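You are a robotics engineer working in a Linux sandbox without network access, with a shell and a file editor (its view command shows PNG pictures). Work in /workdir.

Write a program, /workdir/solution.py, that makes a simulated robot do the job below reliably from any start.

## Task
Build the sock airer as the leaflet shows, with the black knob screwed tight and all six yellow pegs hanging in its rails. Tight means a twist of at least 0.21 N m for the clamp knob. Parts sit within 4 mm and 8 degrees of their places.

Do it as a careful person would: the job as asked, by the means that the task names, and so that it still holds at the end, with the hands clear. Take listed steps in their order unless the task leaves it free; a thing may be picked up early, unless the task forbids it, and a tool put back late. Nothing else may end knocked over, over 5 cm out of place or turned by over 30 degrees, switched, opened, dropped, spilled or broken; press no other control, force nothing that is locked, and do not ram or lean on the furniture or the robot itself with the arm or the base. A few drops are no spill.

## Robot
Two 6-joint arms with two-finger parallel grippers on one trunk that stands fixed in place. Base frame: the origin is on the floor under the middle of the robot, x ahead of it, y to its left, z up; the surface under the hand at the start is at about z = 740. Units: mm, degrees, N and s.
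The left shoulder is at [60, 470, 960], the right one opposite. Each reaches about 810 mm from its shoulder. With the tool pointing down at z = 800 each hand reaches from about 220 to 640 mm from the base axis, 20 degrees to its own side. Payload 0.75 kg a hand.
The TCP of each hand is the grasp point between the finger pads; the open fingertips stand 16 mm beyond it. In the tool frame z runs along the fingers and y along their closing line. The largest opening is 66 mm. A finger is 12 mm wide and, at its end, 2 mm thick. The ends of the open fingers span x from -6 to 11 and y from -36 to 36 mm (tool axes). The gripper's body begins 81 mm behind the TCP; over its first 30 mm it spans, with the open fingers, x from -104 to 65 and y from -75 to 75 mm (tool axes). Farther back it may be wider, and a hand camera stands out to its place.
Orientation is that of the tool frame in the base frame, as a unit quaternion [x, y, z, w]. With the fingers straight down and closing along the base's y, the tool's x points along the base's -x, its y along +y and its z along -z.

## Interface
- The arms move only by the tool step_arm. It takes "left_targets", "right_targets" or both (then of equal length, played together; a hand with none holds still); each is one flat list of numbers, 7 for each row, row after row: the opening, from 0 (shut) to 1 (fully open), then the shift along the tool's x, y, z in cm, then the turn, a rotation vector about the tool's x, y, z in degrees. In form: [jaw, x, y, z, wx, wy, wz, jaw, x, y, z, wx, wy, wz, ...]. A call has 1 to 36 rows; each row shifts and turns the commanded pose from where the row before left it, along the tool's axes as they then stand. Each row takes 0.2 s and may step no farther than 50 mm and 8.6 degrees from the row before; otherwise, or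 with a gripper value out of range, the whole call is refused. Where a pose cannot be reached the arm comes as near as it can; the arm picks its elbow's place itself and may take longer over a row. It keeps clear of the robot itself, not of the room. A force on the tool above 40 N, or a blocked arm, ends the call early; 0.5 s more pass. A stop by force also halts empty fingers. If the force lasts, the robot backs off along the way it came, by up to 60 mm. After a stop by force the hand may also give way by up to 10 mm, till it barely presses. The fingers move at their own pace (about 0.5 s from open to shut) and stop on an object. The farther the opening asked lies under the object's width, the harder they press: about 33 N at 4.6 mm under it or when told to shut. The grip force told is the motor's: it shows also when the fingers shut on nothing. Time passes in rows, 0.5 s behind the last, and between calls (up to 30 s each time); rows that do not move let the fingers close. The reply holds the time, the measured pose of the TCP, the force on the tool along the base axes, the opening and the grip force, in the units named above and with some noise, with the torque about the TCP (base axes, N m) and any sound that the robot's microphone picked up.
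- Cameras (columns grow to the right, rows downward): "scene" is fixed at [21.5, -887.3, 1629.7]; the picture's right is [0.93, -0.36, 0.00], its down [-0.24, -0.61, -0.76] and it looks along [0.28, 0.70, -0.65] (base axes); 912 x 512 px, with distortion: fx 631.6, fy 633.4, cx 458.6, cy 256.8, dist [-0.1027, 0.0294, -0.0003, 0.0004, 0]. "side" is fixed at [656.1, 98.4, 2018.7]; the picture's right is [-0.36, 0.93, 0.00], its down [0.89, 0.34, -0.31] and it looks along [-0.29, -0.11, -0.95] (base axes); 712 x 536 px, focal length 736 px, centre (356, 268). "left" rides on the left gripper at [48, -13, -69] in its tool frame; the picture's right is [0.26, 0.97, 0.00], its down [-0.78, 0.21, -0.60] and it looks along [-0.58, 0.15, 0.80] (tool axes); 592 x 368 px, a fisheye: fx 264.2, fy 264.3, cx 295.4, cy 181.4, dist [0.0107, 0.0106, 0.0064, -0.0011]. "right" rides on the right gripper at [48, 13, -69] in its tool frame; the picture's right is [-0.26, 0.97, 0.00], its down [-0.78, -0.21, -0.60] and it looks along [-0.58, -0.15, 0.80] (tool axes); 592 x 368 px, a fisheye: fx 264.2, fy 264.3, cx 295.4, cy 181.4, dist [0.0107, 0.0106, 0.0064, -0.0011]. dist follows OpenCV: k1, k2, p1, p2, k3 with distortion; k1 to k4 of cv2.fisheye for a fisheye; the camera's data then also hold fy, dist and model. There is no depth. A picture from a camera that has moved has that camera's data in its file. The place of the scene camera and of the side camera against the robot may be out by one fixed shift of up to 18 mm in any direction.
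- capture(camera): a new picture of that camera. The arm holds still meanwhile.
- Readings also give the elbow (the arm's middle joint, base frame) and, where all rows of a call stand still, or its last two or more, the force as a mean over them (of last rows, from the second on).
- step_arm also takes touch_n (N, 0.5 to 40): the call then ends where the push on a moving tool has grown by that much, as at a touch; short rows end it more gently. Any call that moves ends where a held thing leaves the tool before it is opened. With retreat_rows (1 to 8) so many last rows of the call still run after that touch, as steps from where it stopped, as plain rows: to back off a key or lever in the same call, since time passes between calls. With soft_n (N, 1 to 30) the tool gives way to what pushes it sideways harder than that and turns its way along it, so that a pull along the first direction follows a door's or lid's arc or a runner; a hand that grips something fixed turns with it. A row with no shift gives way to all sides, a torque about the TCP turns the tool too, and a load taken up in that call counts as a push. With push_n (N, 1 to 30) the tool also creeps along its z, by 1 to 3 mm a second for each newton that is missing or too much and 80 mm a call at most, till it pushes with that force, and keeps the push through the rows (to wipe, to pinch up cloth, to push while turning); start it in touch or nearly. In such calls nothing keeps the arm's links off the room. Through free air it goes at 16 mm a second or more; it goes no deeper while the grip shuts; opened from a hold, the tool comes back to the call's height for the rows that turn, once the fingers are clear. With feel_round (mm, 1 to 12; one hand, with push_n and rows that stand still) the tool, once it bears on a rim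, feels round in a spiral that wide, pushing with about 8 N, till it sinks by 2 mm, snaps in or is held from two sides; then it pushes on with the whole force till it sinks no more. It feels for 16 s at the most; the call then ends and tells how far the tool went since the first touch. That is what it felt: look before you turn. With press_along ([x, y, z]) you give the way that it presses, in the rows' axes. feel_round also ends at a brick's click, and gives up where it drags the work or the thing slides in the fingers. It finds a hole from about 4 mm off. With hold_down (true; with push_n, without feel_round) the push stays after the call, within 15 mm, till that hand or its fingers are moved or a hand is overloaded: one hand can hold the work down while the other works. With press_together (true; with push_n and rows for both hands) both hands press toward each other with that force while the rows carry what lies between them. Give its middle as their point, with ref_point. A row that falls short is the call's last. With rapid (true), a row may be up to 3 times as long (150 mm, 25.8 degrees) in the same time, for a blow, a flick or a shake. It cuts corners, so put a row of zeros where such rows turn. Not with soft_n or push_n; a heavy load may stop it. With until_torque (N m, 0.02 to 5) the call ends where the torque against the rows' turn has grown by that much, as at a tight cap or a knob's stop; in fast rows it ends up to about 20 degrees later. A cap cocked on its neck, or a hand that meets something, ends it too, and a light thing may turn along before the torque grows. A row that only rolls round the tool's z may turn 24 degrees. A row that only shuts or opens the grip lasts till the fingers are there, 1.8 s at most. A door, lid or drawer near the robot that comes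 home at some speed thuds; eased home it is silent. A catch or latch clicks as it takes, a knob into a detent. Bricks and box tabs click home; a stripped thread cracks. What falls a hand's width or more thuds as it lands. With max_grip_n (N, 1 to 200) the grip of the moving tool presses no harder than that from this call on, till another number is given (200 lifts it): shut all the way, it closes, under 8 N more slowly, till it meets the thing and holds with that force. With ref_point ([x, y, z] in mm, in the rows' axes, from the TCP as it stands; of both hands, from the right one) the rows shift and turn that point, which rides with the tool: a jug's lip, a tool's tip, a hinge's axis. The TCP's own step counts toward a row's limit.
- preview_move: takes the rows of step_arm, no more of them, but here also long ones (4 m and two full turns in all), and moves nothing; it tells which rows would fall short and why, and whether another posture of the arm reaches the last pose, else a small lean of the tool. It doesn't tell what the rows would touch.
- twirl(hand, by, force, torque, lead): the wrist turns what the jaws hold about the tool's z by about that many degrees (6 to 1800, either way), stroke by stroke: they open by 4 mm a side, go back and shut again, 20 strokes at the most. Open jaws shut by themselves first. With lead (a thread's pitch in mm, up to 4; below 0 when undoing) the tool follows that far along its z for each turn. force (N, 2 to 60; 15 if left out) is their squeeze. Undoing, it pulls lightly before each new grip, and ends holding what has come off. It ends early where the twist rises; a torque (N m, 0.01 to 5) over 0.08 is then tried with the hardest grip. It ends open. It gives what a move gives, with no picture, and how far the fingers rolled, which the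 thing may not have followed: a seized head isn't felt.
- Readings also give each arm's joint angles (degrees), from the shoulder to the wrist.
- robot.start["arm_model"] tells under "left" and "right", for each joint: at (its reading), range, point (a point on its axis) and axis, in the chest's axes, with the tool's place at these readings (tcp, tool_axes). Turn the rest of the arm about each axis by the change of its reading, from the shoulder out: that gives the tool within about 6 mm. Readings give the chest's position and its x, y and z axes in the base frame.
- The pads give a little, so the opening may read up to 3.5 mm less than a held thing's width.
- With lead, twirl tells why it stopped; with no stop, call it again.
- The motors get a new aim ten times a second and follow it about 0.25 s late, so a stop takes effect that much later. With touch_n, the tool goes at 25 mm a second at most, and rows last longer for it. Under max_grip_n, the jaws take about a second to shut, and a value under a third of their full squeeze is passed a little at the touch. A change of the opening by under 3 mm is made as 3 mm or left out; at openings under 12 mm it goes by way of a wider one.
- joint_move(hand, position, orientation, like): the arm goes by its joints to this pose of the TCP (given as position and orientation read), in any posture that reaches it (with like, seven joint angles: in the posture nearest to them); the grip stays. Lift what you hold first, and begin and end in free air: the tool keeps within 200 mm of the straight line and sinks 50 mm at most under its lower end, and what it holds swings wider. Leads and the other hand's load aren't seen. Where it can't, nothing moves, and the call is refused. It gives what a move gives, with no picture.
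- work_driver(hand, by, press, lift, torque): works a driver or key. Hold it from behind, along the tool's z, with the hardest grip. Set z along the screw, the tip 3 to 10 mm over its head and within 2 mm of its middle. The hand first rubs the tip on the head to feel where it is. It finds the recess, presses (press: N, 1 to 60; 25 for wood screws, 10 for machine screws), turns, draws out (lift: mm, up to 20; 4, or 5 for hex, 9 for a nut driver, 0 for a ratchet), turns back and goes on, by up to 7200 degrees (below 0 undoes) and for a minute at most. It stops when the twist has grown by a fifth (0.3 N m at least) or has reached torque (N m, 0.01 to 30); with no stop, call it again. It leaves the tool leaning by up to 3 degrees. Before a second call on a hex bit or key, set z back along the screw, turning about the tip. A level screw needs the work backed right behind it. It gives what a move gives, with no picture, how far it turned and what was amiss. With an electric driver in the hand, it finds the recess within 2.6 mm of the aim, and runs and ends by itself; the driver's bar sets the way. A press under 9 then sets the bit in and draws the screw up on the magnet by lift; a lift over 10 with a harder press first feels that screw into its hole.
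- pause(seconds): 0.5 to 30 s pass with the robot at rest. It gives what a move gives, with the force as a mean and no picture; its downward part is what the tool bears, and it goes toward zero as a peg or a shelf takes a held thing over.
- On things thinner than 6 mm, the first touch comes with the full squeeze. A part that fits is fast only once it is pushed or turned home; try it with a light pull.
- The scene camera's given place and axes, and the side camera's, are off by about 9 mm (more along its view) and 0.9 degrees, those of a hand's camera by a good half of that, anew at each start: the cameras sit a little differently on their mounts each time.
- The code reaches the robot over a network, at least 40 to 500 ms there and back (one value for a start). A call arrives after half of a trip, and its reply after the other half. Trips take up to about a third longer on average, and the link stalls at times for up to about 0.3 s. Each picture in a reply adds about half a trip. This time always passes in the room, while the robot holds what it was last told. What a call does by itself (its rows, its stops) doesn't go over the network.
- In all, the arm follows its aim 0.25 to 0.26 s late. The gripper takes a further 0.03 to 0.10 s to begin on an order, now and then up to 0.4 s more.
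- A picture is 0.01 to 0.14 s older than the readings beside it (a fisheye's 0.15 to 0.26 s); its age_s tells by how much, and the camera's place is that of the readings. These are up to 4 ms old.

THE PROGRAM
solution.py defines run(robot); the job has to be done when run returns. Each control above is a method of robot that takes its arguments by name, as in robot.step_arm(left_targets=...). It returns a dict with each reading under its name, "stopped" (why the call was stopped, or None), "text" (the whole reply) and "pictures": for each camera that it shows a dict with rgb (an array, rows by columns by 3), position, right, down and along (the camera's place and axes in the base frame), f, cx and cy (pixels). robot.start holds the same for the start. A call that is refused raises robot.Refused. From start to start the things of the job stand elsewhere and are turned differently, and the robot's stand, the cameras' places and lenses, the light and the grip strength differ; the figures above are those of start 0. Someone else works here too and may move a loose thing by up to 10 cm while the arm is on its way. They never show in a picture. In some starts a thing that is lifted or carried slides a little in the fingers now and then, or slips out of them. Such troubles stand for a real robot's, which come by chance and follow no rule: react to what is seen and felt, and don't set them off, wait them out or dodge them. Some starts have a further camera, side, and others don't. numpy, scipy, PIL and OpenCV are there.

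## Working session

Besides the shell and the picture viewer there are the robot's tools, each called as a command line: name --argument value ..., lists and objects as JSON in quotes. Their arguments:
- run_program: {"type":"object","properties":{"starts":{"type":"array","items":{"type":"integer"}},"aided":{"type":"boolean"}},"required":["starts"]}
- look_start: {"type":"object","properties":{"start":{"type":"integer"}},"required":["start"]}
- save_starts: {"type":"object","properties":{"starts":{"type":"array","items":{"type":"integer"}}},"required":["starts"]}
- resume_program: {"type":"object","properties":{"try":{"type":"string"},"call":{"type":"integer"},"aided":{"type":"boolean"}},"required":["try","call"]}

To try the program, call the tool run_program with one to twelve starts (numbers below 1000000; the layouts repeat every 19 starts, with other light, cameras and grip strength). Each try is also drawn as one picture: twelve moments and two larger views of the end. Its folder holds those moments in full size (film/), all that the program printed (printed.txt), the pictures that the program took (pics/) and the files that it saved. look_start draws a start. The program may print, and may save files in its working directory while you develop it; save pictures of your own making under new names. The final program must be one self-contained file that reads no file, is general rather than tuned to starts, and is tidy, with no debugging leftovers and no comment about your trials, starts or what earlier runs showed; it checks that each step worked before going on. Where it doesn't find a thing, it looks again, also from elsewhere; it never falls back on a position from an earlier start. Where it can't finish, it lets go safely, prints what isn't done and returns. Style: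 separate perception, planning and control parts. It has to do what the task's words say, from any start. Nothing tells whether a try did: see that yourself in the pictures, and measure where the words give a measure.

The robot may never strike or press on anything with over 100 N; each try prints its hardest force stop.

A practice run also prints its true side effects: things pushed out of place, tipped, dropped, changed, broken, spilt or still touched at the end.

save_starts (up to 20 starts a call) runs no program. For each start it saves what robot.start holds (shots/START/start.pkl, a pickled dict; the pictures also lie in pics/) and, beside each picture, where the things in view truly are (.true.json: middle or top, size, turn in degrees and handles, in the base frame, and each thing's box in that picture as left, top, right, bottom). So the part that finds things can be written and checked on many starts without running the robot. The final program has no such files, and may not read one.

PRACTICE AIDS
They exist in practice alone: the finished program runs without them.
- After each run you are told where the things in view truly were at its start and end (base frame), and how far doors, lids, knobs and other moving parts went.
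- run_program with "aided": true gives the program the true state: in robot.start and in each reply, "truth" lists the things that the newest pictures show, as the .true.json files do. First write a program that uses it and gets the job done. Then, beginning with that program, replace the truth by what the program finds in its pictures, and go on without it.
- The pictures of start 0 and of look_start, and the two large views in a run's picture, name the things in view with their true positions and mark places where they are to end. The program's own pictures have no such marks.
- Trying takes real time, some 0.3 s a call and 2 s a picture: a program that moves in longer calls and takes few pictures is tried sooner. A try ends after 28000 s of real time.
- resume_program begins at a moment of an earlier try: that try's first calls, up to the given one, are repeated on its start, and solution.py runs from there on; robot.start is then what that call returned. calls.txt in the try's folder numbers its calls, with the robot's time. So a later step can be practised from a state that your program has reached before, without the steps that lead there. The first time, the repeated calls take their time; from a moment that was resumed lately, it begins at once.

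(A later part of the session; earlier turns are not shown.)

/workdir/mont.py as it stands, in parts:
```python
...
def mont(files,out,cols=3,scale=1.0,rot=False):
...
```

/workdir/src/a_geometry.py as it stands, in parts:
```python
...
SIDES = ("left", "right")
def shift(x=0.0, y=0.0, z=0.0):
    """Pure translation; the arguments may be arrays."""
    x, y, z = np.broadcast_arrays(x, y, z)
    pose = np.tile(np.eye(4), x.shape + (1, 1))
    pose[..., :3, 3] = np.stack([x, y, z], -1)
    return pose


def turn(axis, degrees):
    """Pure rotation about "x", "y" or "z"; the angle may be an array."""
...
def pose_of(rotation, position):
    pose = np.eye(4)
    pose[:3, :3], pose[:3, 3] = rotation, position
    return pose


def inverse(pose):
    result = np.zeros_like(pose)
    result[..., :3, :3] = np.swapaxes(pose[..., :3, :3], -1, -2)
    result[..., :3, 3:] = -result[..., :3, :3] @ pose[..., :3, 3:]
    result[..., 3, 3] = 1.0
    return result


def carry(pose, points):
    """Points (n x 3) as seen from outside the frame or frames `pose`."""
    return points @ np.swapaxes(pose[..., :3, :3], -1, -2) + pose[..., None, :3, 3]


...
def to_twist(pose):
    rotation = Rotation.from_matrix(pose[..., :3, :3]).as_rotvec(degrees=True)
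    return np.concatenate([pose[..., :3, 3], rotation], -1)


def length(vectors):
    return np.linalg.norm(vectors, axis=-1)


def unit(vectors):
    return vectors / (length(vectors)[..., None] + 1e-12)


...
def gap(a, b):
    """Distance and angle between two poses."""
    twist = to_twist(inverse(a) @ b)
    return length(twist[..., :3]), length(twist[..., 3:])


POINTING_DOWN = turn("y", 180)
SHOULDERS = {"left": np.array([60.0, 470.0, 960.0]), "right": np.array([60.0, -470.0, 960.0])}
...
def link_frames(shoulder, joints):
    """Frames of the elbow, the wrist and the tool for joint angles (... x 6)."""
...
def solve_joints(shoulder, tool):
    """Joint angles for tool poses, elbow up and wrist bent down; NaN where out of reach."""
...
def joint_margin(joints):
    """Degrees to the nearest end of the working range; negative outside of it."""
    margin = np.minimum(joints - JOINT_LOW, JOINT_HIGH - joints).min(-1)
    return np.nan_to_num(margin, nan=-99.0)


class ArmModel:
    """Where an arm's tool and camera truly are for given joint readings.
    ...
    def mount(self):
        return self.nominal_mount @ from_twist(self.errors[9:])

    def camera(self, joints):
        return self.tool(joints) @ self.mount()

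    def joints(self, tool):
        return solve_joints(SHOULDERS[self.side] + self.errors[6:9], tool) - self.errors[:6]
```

```bash
cd /workdir && cat mont.py && python3 mont.py view/a.png 4 -0.75 $(for s in 0 19 38 57 1007 20 39 5003 77777 123456 999998 500000 31415 1 2 3; do echo shots/$s/pics/000_right.png; done) && python3 - <<'EOF'
import json,pickle
for s in (0,19,38,57,1007,1,20,39):
    t=json.load(open(f'shots/{s}/pics/000_scene.true.json'))['things']
    d=pickle.load(open(f'shots/{s}/start.pkl','rb'))
    print(s,s%19,[(x['name'],x['centre']) for x in t[:3]],d['left_position'],d['right_position'],list(d['pictures']))
EOF
```

```text
import sys,cv2,numpy as np
def mont(files,out,cols=3,scale=1.0,rot=False):
    ims=[]
    for f in files:
        im=cv2.imread(f) if isinstance(f,str) else f
        if rot: im=im[::-1,::-1].copy()
        im=cv2.resize(im,None,fx=scale,fy=scale,interpolation=cv2.INTER_CUBIC if scale>1 else cv2.INTER_AREA)
        if isinstance(f,str): cv2.putText(im,f.split('/')[-1][:-4],(3,14),0,0.5,(0,255,255),1)
        ims.append(im)
    h=max(i.shape[0] for i in ims);w=max(i.shape[1] for i in ims)
    ims=[cv2.copyMakeBorder(i,0,h-i.shape[0],0,w-i.shape[1],0) for i in ims]
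    cols=min(cols,len(ims))
    while len(ims)%cols: ims.append(np.zeros_like(ims[0]))
    cv2.imwrite(out,np.vstack([np.hstack(ims[i:i+cols]) for i in range(0,len(ims),cols)]))
if __name__=='__main__':
    mont(sys.argv[4:],sys.argv[1],int(sys.argv[2]),abs(float(sys.argv[3])),float(sys.argv[3])<0)
0 0 [('airer base', [483.0, -6.0, 765.0]), ('airer post', [531.0, -289.0, 847.0]), ('square hub', [476.0, -168.0, 746.0])] [325.7, 139.5, 989.9] [320.3, -151.8, 1026.8] ['scene', 'right', 'left', 'side']
19 0 [('airer base', [483.0, -6.0, 765.0]), ('airer post', [531.0, -289.0, 847.0]), ('square hub', [476.0, -168.0, 746.0])] [322.0, 148.1, 1028.6] [330.8, -126.4, 1042.4] ['scene', 'right', 'left', 'side']
38 0 [('airer base', [483.0, -6.0, 765.0]), ('airer post', [531.0, -289.0, 847.0]), ('square hub', [476.0, -168.0, 746.0])] [376.4, 182.9, 996.1] [323.1, -144.9, 1013.6] ['scene', 'right', 'left', 'side']
57 0 [('airer base', [483.0, -6.0, 765.0]), ('airer post', [531.0, -289.0, 847.0]), ('square hub', [476.0, -168.0, 746.0])] [263.0, 124.0, 1080.7] [333.2, -119.1, 1010.5] ['scene', 'right', 'left', 'side']
1007 0 [('airer base', [483.0, -6.0, 765.0]), ('airer post', [531.0, -289.0, 847.0]), ('square hub', [476.0, -168.0, 746.0])] [274.3, 94.3, 1071.6] [327.8, -133.4, 1054.4] ['scene', 'right', 'left', 'side']
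1 1 [('airer base', [451.0, 7.0, 765.0]), ('airer post', [491.0, -252.0, 847.0]), ('square hub', [535.0, -145.0, 746.0])] [282.7, 65.1, 1053.9] [378.7, -256.8, 1070.7] ['scene', 'right', 'left', 'side']
20 1 [('airer base', [451.0, 7.0, 765.0]), ('airer post', [491.0, -252.0, 847.0]), ('square hub', [535.0, -145.0, 746.0])] [285.4, 53.3, 1069.0] [316.7, -158.5, 1080.3] ['scene', 'right', 'left', 'side']
39 1 [('airer base', [451.0, 7.0, 765.0]), ('airer post', [491.0, -252.0, 847.0]), ('square hub', [535.0, -145.0, 746.0])] [336.4, 111.2, 1041.7] [364.8, -205.4, 1054.9] ['scene', 'right', 'left', 'side']
```

View /workdir/view/a.png

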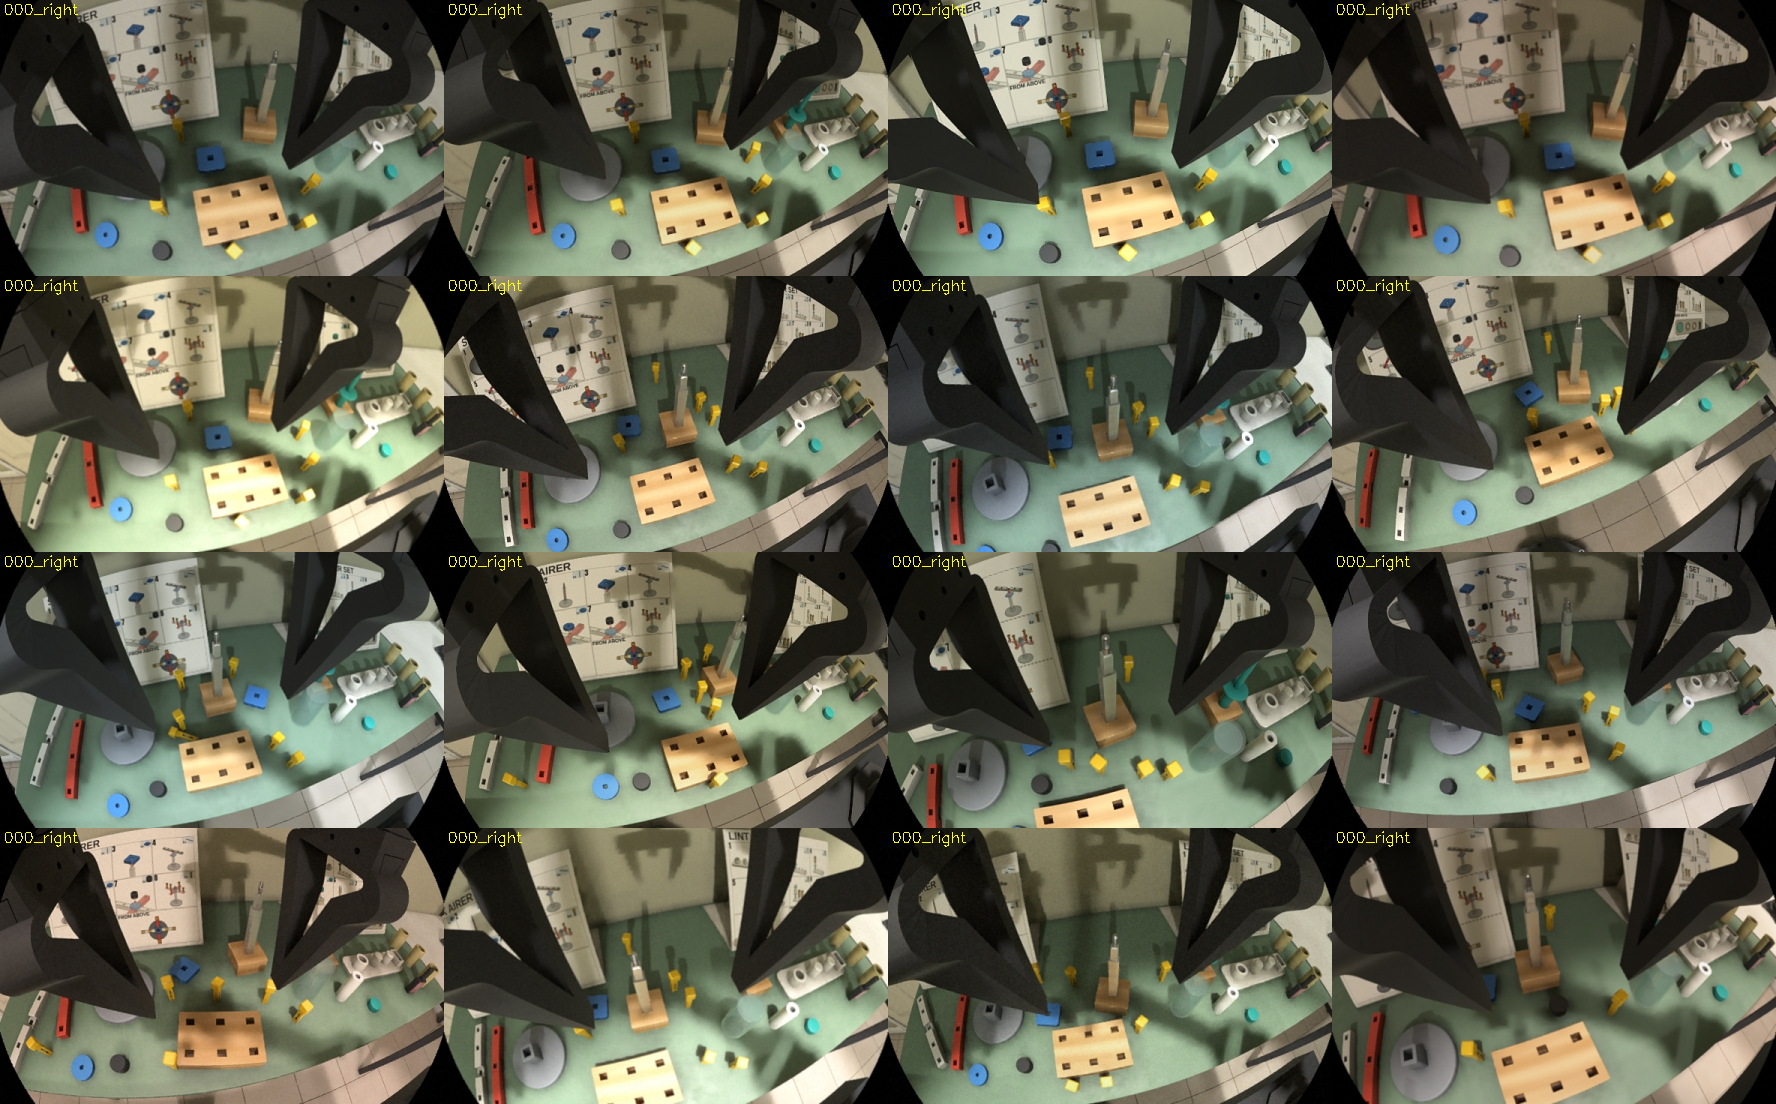

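```bash
cd /workdir && python3 dev/fing2.py 2>&1 | tail -12
```

```text
1 0.08884309544179028 [-2.486 -0.057 -0.346  0.093 10.3    0.     0.05   0.     8.153  1.816  0.206  0.417 17.26 ]
1 0.08552195529403037 [-2.472 -0.057 -0.348  0.094 10.3    0.     0.05   0.     8.116  1.961  0.206  0.419 17.247]
1 0.08489725419396683 [-2.468 -0.059 -0.35   0.095 10.3    0.     0.05   0.     8.097  2.037  0.203  0.428 17.243]
1 0.0830011567834483 [-2.503 -0.052 -0.352  0.095 10.3    0.     0.05   0.     8.044  2.185  0.201  0.433 17.275]
10 left [-1.718 -0.408  5.604  0.422  0.737 -0.051] 0.10557556560554962
10 right [ 0.591 -1.017 -6.298  0.589  0.298  0.533] 0.08336525230712613
2 left [-7.144  1.564  4.493 -0.2    0.462 -0.033] 0.13015077583983692
2 right [ 0.537  1.285  3.895 -0.148  0.14  -0.282] 0.09407422014163415
[0.76 1.   1.   0.86 1.   0.99 1.   0.99 0.99 0.97 0.99 1.   0.67 0.99 0.97 1.   1.   0.95 0.72 0.99 0.97 0.99 0.83 0.88 0.99 1.   1.   0.91 0.86 0.99 0.99 1.   0.82 0.99 0.9  0.89 0.88 0.88]
[-0.152  0.489  0.207 -0.021  0.084  0.005] [3.076 2.067 4.415 0.295 0.33  0.282] [2.4 4.4 7.4 6.3 1.9 8.2 1.4 5.2 9.1 4.2 6.9 4.  6.6 6.  3.  7.3 7.7 8.5 5.7 8.  6.  5.4 2.1 4.9 2.  6.7 5.3 4.6 3.5 9.9 1.8 3.7 2.1 5.3 5.9 6.4 8.6 4.1]
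[1.414 2.395 4.123]
[ 37.702 -35.434  -1.016   2.224  24.357]
```

View /workdir/view/a.png

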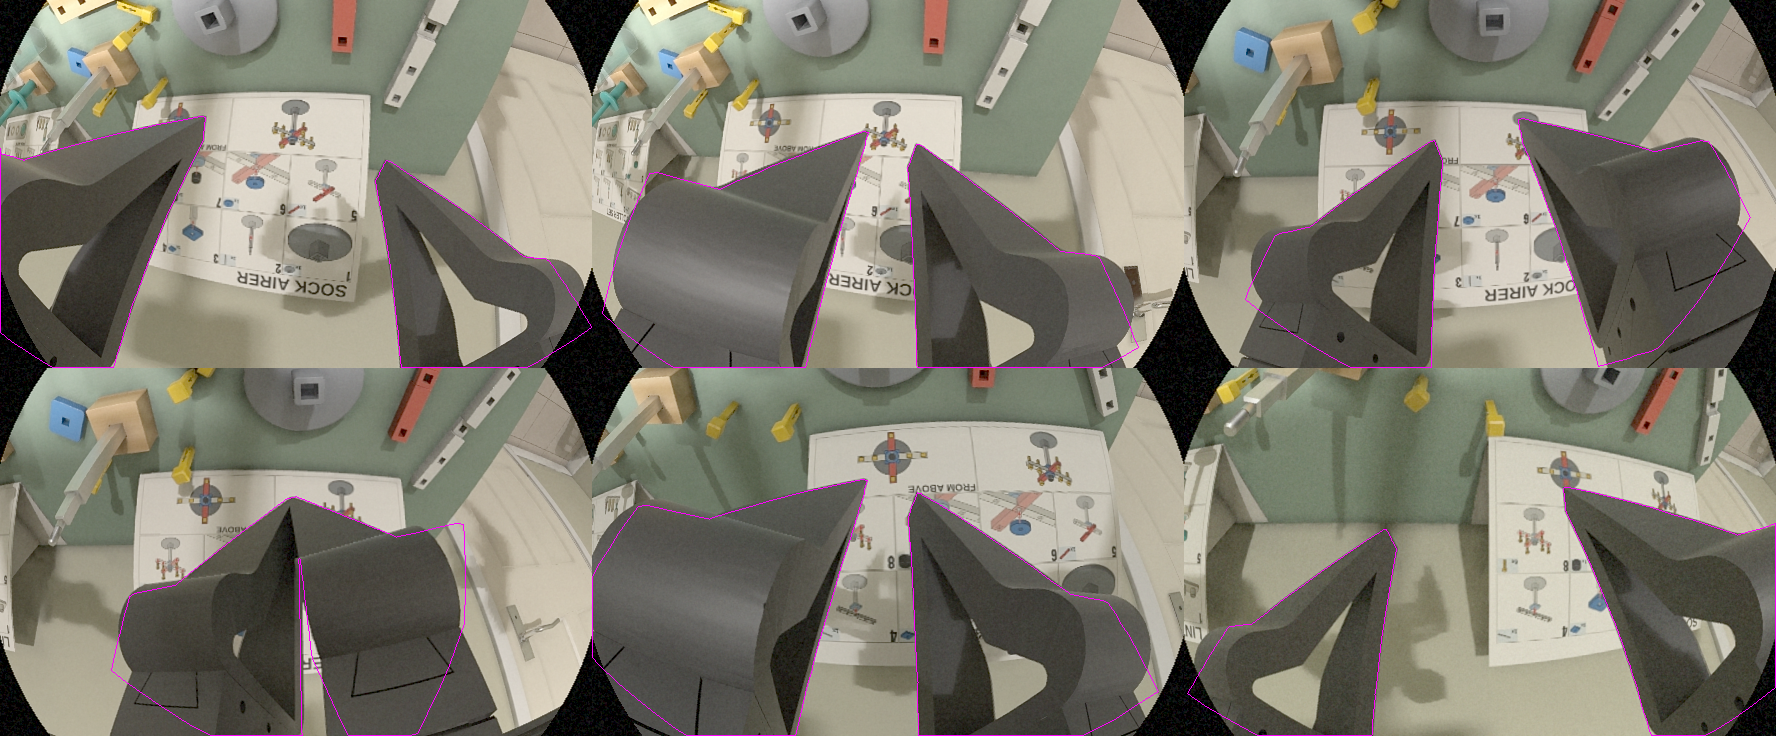

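```bash
cd /workdir && cat > dev/survey_pick.py <<'EOF'
import sys,pickle;sys.path[:0]=['src','dev']
from a_geometry import *
np.set_printoptions(suppress=True,linewidth=200,precision=1)
f=264.2;k=[0.0107,0.0106,0.0064,-0.0011];c=np.array([295.4,181.4])
def proj(P):
    r=np.hypot(P[...,0],P[...,1])+1e-9;t=np.arctan2(r,P[...,2]);u=t*t
    return P[...,:2]*(t*(1+u*(k[0]+u*(k[1]+u*(k[2]+u*k[3]))))/r)[...,None]*f+c
def mask(mount,w):
    m=np.zeros((368,592),np.uint8)
    for s in (1,-1):
        sec=lambda z,y0,y1:[[x,s*(w/2+y),z] for x in (-2-.35*(16-z),9+.2*(16-z)) for y in (y0,y1)]
        for P in (sec(16,0,2)+sec(-35,4.8,24),sec(-35,4,38)+sec(-66,7,30)):
            C=carry(inverse(mount),np.array(P,float));C[:,2]=np.maximum(C[:,2],2);hl=cv2.convexHull((C[:,:2]/C[:,2:]).astype(np.float32),returnPoints=False)[:,0]
            U=unit(C[hl]);t=np.linspace(0,1,8,endpoint=False)[:,None];B=(U[:,None]*(1-t)+np.roll(U,-1,0)[:,None]*t).reshape(-1,3)
            cv2.fillPoly(m,[np.round(proj(B)).astype(np.int32)],1)
    return cv2.dilate(m,np.ones((9,9)))>0
A={h:ArmModel(h) for h in SIDES}
G=np.array([[x,y,765] for x in np.arange(230,741,30) for y in np.arange(-540,541,30)],float)
M={(h,w):mask(A[h].mount(),w) for h in SIDES for w in (0,33,66)}
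rng=np.random.default_rng(0);C=[]
while len(C)<2500:
    x,y,z=rng.uniform(260,570),rng.uniform(-40,560),rng.uniform(1010,1060);yaw=rng.uniform(-180,180);tilt=rng.uniform(-30,30);w=rng.choice([0,33,66])
    T=shift(x,y,z)@turn('z',yaw)@turn('y',-tilt)@POINTING_DOWN
    q=np.round(A['left'].joints(T))
    if joint_margin(q)<8 or abs(q[5])>150 or abs(q[3])>50 or q[4]<35: continue
    I=0
    for h,qq in (('left',q),('right',q*[-1,1,1,-1,1,-1])):
        cam=A[h].camera(qq);P=carry(inverse(cam),G);px=proj(P);ok=(px>6).all(1)&(px<[585,361]).all(1)&(length(px-c)<275)
        i=np.clip(px,0,[591,367]).astype(int);ok&=~M[h,w][i[:,1],i[:,0]]
        r=G-cam[:3,3];d=length(r);u=r/d[:,None];I=I+(np.eye(3)-u[:,:,None]*u[:,None])*(ok*(350/d)**4)[:,None,None]
    C.append((q,w,I,(x,y,z,yaw,tilt)))
II=np.array([x[2] for x in C]);Q=np.array([x[0] for x in C])
def score(S,qs): return np.log(np.linalg.det(S+.05*np.eye(3))).mean(-1)
sel=[]
for it in range(8+16):
    if len(sel)==8: sel.pop(0)
    S=II[sel].sum(0) if sel else 0;sc=score(II+S,None)
    for j in sel: sc-=.25*np.exp(-((Q[:,5]-Q[j,5])/35)**2)*.3+.03*np.array([x[1]==C[j][1] for x in C])
    sel.append(int(sc.argmax()))
print(score(II[sel].sum(0),None))
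best=min(itertools.permutations(sel),key=lambda p:sum(np.abs((a-b)*[1.2,1,1,1,1,.8]).max() for a,b in zip(np.vstack([[-51,14,85,0,82,-51],Q[list(p)]]),np.vstack([Q[list(p)],[-10,-20,110,0,80,0]]))))
for j in best: print(C[j][0].astype(int).tolist(),C[j][1],np.array(C[j][3]))
print(np.linalg.eigvalsh(II[sel].sum(0))[:,0].reshape(18,-1)[::2,::2])
EOF
python3 dev/survey_pick.py
```

```text
1.762605427281553
[-58, 0, 100, 5, 76, -53] 33 [ 268.8  163.9 1010.    -6.3    6.5]
[-66, -3, 106, 22, 69, -73] 33 [ 270.7  163.2 1011.1    0.3   22.1]
[-37, 41, 39, -14, 86, -135] 66 [ 500.1   82.7 1010.4   97.6  -19.7]
[-29, 36, 45, 0, 86, -2] 0 [ 558.6  199.3 1017.6  -26.5   13. ]
[-11, 35, 46, 2, 99, 67] 66 [ 566.9  379.6 1015.6  -77.9   -2.5]
[-32, 35, 48, 11, 86, 134] 33 [ 549.8  205.8 1016.  -165.7  -15.6]
[21, 7, 90, -13, 90, 116] 66 [ 422.9  559.5 1024.6  -94.9   14.4]
[-20, -21, 122, 11, 88, 51] 66 [ 274.9  433.6 1010.6  -72.6  -14.4]
[[0.1 0.5 0.8 0.6 0.5 0.6 0.4 0.4 0.4 0.4 0.4 0.4 0.4 0.6 0.5 0.6 0.8 0.5 0.1]
 [0.1 0.7 0.9 0.6 0.9 1.  1.1 1.  1.2 1.4 1.2 1.  1.1 1.  0.9 0.6 0.9 0.7 0.1]
 [0.7 0.8 0.9 1.3 1.2 1.2 1.2 1.5 1.8 2.1 1.8 1.5 1.2 1.2 1.2 1.3 0.9 0.8 0.7]
 [0.6 0.9 1.1 1.2 1.3 1.3 1.4 1.5 1.5 1.5 1.5 1.5 1.4 1.3 1.3 1.2 1.1 0.9 0.6]
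 [0.7 0.9 0.8 1.2 1.  0.8 1.3 1.2 1.  0.9 1.  1.2 1.3 0.8 1.  1.2 0.8 0.9 0.7]
 [0.5 0.7 0.7 0.7 0.9 1.3 1.3 1.1 1.3 1.3 1.3 1.1 1.3 1.3 0.9 0.7 0.7 0.7 0.5]
 [0.3 0.3 0.7 0.5 0.6 1.  1.  1.  1.2 1.3 1.2 1.  1.  1.  0.6 0.5 0.7 0.3 0.3]
 [0.1 0.4 0.4 0.4 0.5 0.6 0.7 0.9 0.9 1.1 0.9 0.9 0.7 0.6 0.5 0.4 0.4 0.4 0.1]
 [0.2 0.2 0.3 0.3 0.3 0.4 0.5 0.6 0.7 0.8 0.7 0.6 0.5 0.4 0.3 0.3 0.3 0.2 0.2]]
```

```bash
cd /workdir && df -h . /tmp | cat && python3 - <<'EOF'
import pickle,sys
sys.path[:0]=['.','dev']
from mont import mont
import cv2,numpy as np
L=pickle.load(open('runs/003_start9/log.pkl','rb'))
P=[e for e in L if 'pic' in e]
print(len(P),[(i,e['h'][0],e['tag']) for i,e in enumerate(P)])
ims=[]
for i,e in enumerate(P):
    im=e['pic']['rgb'][::-1,::-1,::-1].copy();cv2.putText(im,str(i),(3,24),0,1,(0,255,255),2);ims.append(im)
mont(ims,'view/a.png',6,.5)
C=pickle.load(open('dev/cal2.pkl','rb'));print(C.keys());print({k:round(v,2) for k,v in C['D'].items()} if 'D' in C else '')
EOF
```

```text
Filesystem      Size  Used Avail Use% Mounted on
/dev/vda        252G  2.6G   79G   4% /
/dev/vda        252G  2.6G   79G   4% /
25 [(0, 'l', 'leaflet'), (1, 'l', 'leaflet'), (2, 'l', 'leaflet'), (3, 'l', 'base'), (4, 'l', 'base'), (5, 'l', 'base'), (6, 'l', 'rail'), (7, 'l', 'rail'), (8, 'l', 'rail'), (9, 'l', 'rail'), (10, 'l', 'rail'), (11, 'l', 'rail'), (12, 'l', 'peg'), (13, 'l', 'peg'), (14, 'l', 'peg'), (15, 'l', 'peg'), (16, 'l', 'disc'), (17, 'l', 'knob'), (18, 'r', 'post'), (19, 'r', 'post'), (20, 'r', 'post'), (21, 'r', 'post'), (22, 'r', 'post'), (23, 'r', 'hub'), (24, 'r', 'knob')]
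dict_keys(['D', 10, 2, 9])
{'b_r': np.float64(69.51), 'b_h': np.float64(13.95), 'b_hl': np.float64(1.87), 'b_s': np.float64(15.99), 'b_top': 50, 'b_hole': np.float64(9.1), 'r_w': np.float64(12.44), 'r_h': 18, 'w_l': np.float64(127.36), 'r_l': np.float64(100.11), 'w_h1': np.float64(62.25), 'w_h2': np.float64(112.43), 'r_h1': np.float64(85.32), 'r_hole': np.float64(6.4), 'r_holey': np.float64(5.41), 'r_chole': np.float64(6.18), 'r_n': np.float64(13.19), 'r_nh': np.float64(9.03), 'r_cw': np.float64(12.47), 'g_hx': np.float64(9.95), 'g_hy': np.float64(9.0), 'g_z0': np.float64(50.15), 'g_z1': np.float64(64.31), 'g_sx': np.float64(5.89), 'g_sy': np.float64(4.94), 'h_w': np.float64(26.97), 'h_h': 12, 'h_hole': np.float64(6.12), 'd_r': np.float64(24.68), 'd_h': 10, 'd_hole': np.float64(4.67), 'k_r': np.float64(15.15), 'k_h': np.float64(22.19), 'p_w': np.float64(8.81), 'p_sh': np.float64(150.66), 'p_sp': np.float64(5.83), 'p_spz': np.float64(178.28), 'p_top': 202, 'p_r': np.float64(4.0), 'pb_w': np.float64(34.99), 'pb_h': 40, 'bl_x': np.float64(72.13), 'bl_y': np.float64(48.01), 'bl_h': 36, 'bl_hx': np.float64(51.83), 'bl_hy': np.float64(28.12), 'bl_hole': np.float64(6.46)}
```

View /workdir/view/a.png

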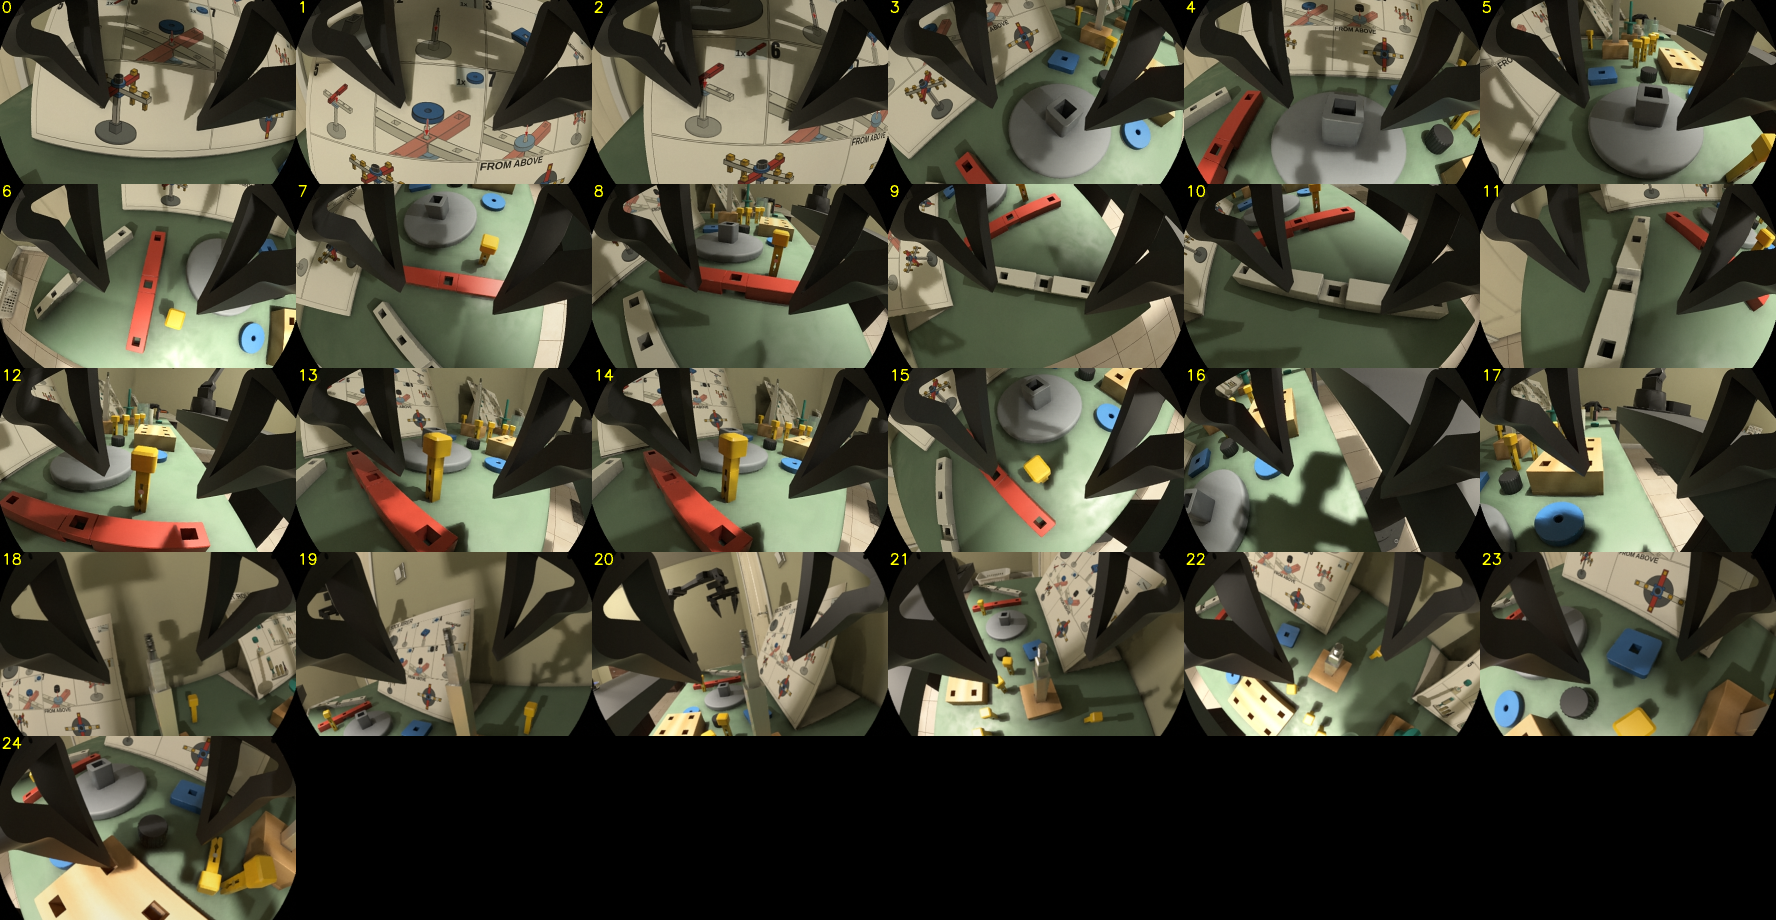

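```bash
cd /workdir && python3 - <<'EOF'
import pickle,sys
sys.path[:0]=['.','dev']
from mont import mont
import cv2,numpy as np
L=pickle.load(open('runs/003_start9/log.pkl','rb'))
P=[e for e in L if 'pic' in e]
def crop(i,x,y,s=75):
    im=P[i]['pic']['rgb'][::-1,::-1,::-1];y=min(max(y,s),368-s)
    return (255*(im[y-s:y+s,x-s:x+s]/255.)**.7).astype(np.uint8)
mont([crop(13,280,195),crop(12,290,220),crop(19,310,210),crop(20,310,210),crop(24,305,190),crop(4,310,250),crop(0,240,220),crop(22,300,220)],'view/a.png',4,3)
EOF
```

```text
(no output)
```

View /workdir/view/a.png

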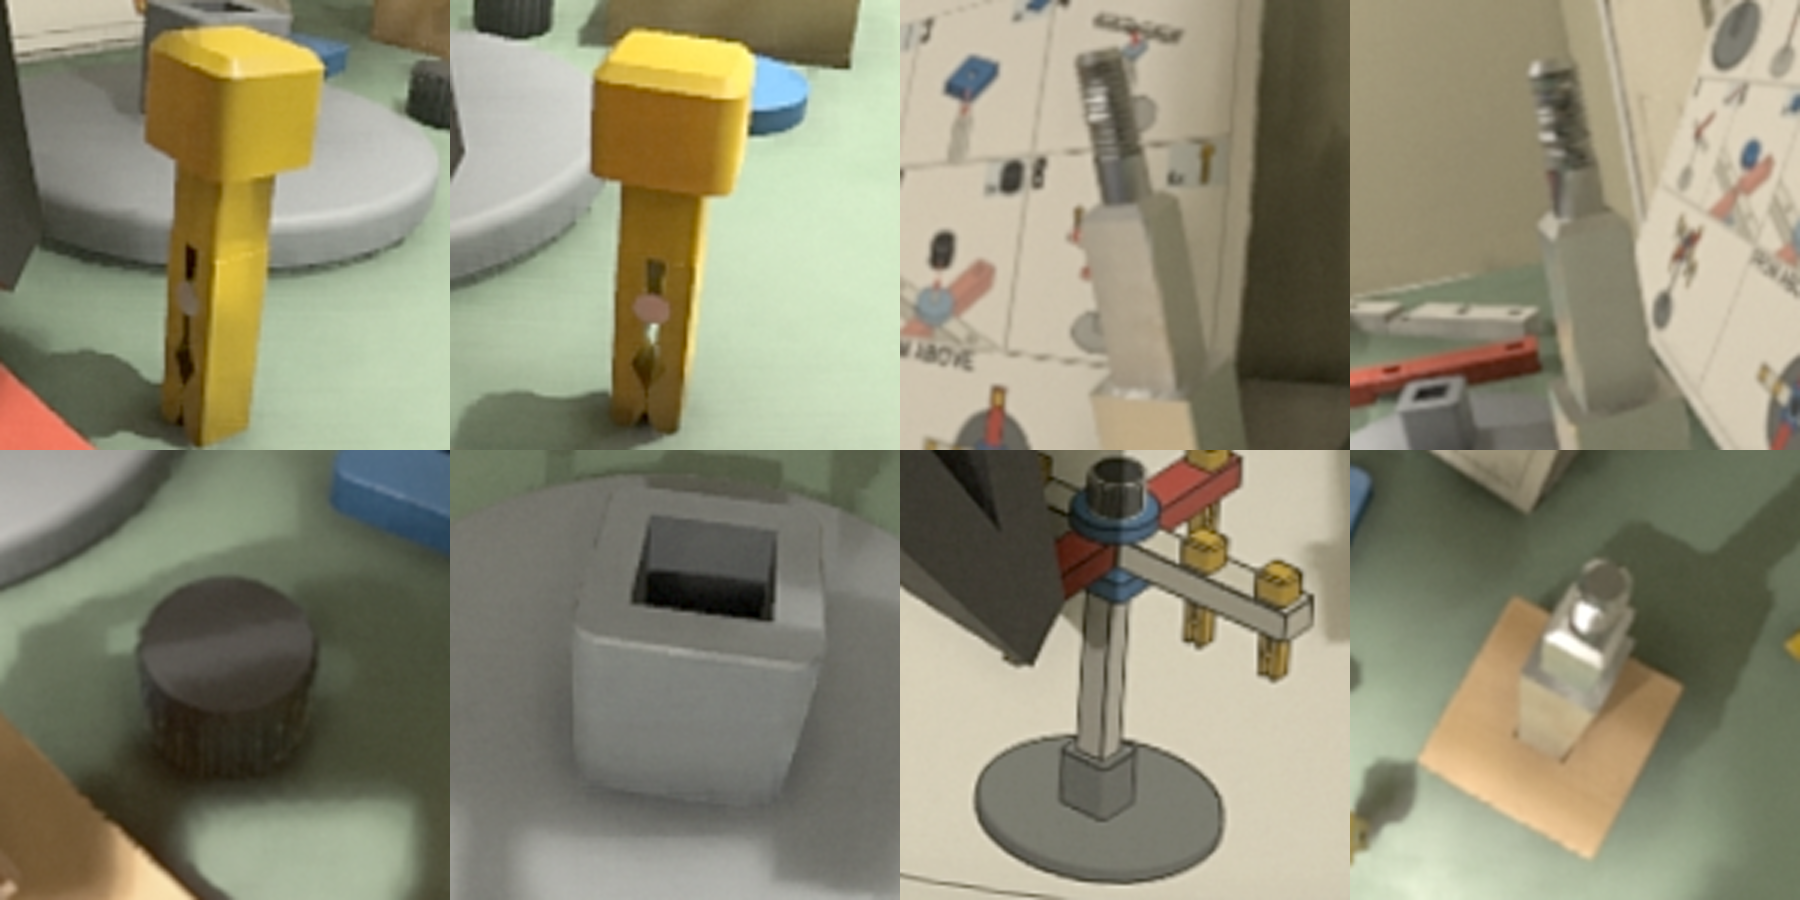

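```bash
cd /workdir && cat > dev/rec.py <<'EOF'

# ---- dev only: recorder -------------------------------------------------------------
import pickle as _pk, time as _tm, traceback as _tb
class Recorder:
    def __init__(s, robot):
        s._r = robot; s.start = robot.start; s.Refused = robot.Refused
        s.log = [("start", {}, s._strip(robot.start))]
    def _strip(s, rep):
        out = dict(rep)
        out["pictures"] = {k: dict(v, rgb=cv2.imencode(".png", v["rgb"], [cv2.IMWRITE_PNG_COMPRESSION, 1])[1]) for k, v in rep.get("pictures", {}).items()}
        return out
    def note(s, tag, **kw): s.log.append(("note", dict(kw, tag=tag), None))
    def __getattr__(s, name):
        def call(**kw):
            try: rep = getattr(s._r, name)(**kw)
            except s.Refused as e:
                s.log.append((name, kw, str(e))); raise
            s.log.append((name, kw, s._strip(rep))); return rep
        return call
    def save(s): _pk.dump(s.log, open("log.pkl", "wb"))
EOF
cat > dev/logs.py <<'EOF'
import pickle,cv2,glob,numpy as np
def load(run):
    L=pickle.load(open(run+'/log.pkl','rb'))
    return L
def pic(p): return dict(p,rgb=cv2.imdecode(p['rgb'],1))
def full(rep): return dict(rep,pictures={k:pic(v) for k,v in rep['pictures'].items()})
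EOF
cat > dev/ex6.py <<'EOF'
SURVEY=[([-60,0,100,5,76,-53],33),([-56,28,62,20,75,-100],66),([-37,41,39,-14,86,-135],66),([-29,36,45,0,86,-2],12),
        ([-32,35,48,11,86,134],33),([-11,35,46,2,99,67],66),([15,7,90,-13,90,116],50),([-20,-21,122,11,88,51],66)]
PARK=[5,-25,110,0,90,0]
MIRROR={'left':np.ones(6),'right':np.array([-1,1,1,-1,1,-1.])}
def tcp(rep,h): return pose_of(Rotation.from_quat(rep[h+'_orientation']).as_matrix(),rep[h+'_position'])
class A:
    def __init__(s,r,h): s.r=r;s.h=h;s.aim=tcp(r.start,h);s.q=solve_joints(SHOULDERS[h],s.aim);s.jaw=1.
    def rows(s,qs,**kw):
        Ts=link_frames(SHOULDERS[s.h],np.array(qs))[2];tw=to_twist(inverse(np.concatenate([s.aim[None],Ts[:-1]]))@Ts);tw[:,:3]/=10
        s.rep=s.r.step_arm(**{s.h+'_targets':np.c_[np.full(len(tw),s.jaw),tw].ravel().tolist()},**kw);s.aim=Ts[-1];s.q=np.array(qs[-1],float)
        s.r.note('aim',h=s.h,q=s.q.copy())
        extra=[l for l in s.rep['text'].split('\n') if not l.startswith(('time','left','right','chest'))]
        if extra or s.rep['stopped']: print(extra,s.rep['stopped'])
    def go(s,q,hold=1,**kw):
        for n in range(1,80):
            qs=np.linspace(s.q,q,n+1);T=link_frames(SHOULDERS[s.h],qs)[2];d,a=gap(T[:-1],T[1:])
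            if d.max()<40 and a.max()<8.3: break
        qs=list(qs[1:])+[qs[-1]]*hold
        for i in range(0,len(qs),36): s.rows(qs[i:i+36],**kw)
def survey(r):
    arms={h:A(r,h) for h in SIDES}
    arms['right'].go(PARK*MIRROR['right'],hold=0)
    for h in SIDES:
        a=arms[h]
        for q,w in (SURVEY if h=='left' else SURVEY[::-1]):
            a.jaw=w/66;a.go(q*MIRROR[h]);r.capture(camera=h)
        a.jaw=1;a.go(PARK*MIRROR[h],hold=0)
    return arms
def run(robot):
    r=Recorder(robot)
    try: survey(r)
    finally: r.save()
EOF
cat src/a_geometry.py dev/rec.py dev/ex6.py > solution.py && python3 - <<'EOF'
import sys;sys.path.insert(0,'.')
from solution import *
np.set_printoptions(suppress=True,precision=0)
Q=np.array([s[0] for s in SURVEY]+[PARK],float)
for a,b in zip(Q[:-1],Q[1:]):
    T=link_frames(SHOULDERS['left'],np.linspace(a,b,20))[2];print(T[0,:3,3],T[:,2,3].min(),T[:,0,3].max())
print(T[-1,:3,3])
EOF
```

```text
[ 259.  159. 1009.] 1009.4181498764659 419.5150706452589
[ 420.   55. 1016.] 1006.4087334571942 497.78831369718915
[ 498.   80. 1011.] 1011.4985491762486 554.8088972002184
[ 555.  196. 1020.] 1015.751822896033 554.8088972002184
[ 552.  207. 1016.] 1015.4207002963457 570.164011800079
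[ 569.  378. 1019.] 1018.9381508258192 568.9532591885059
[ 429.  522. 1021.] 1010.530325748601 428.7462754844426
[ 272.  433. 1011.] 1010.530325748601 302.522166174606
[ 303.  491. 1084.]
```

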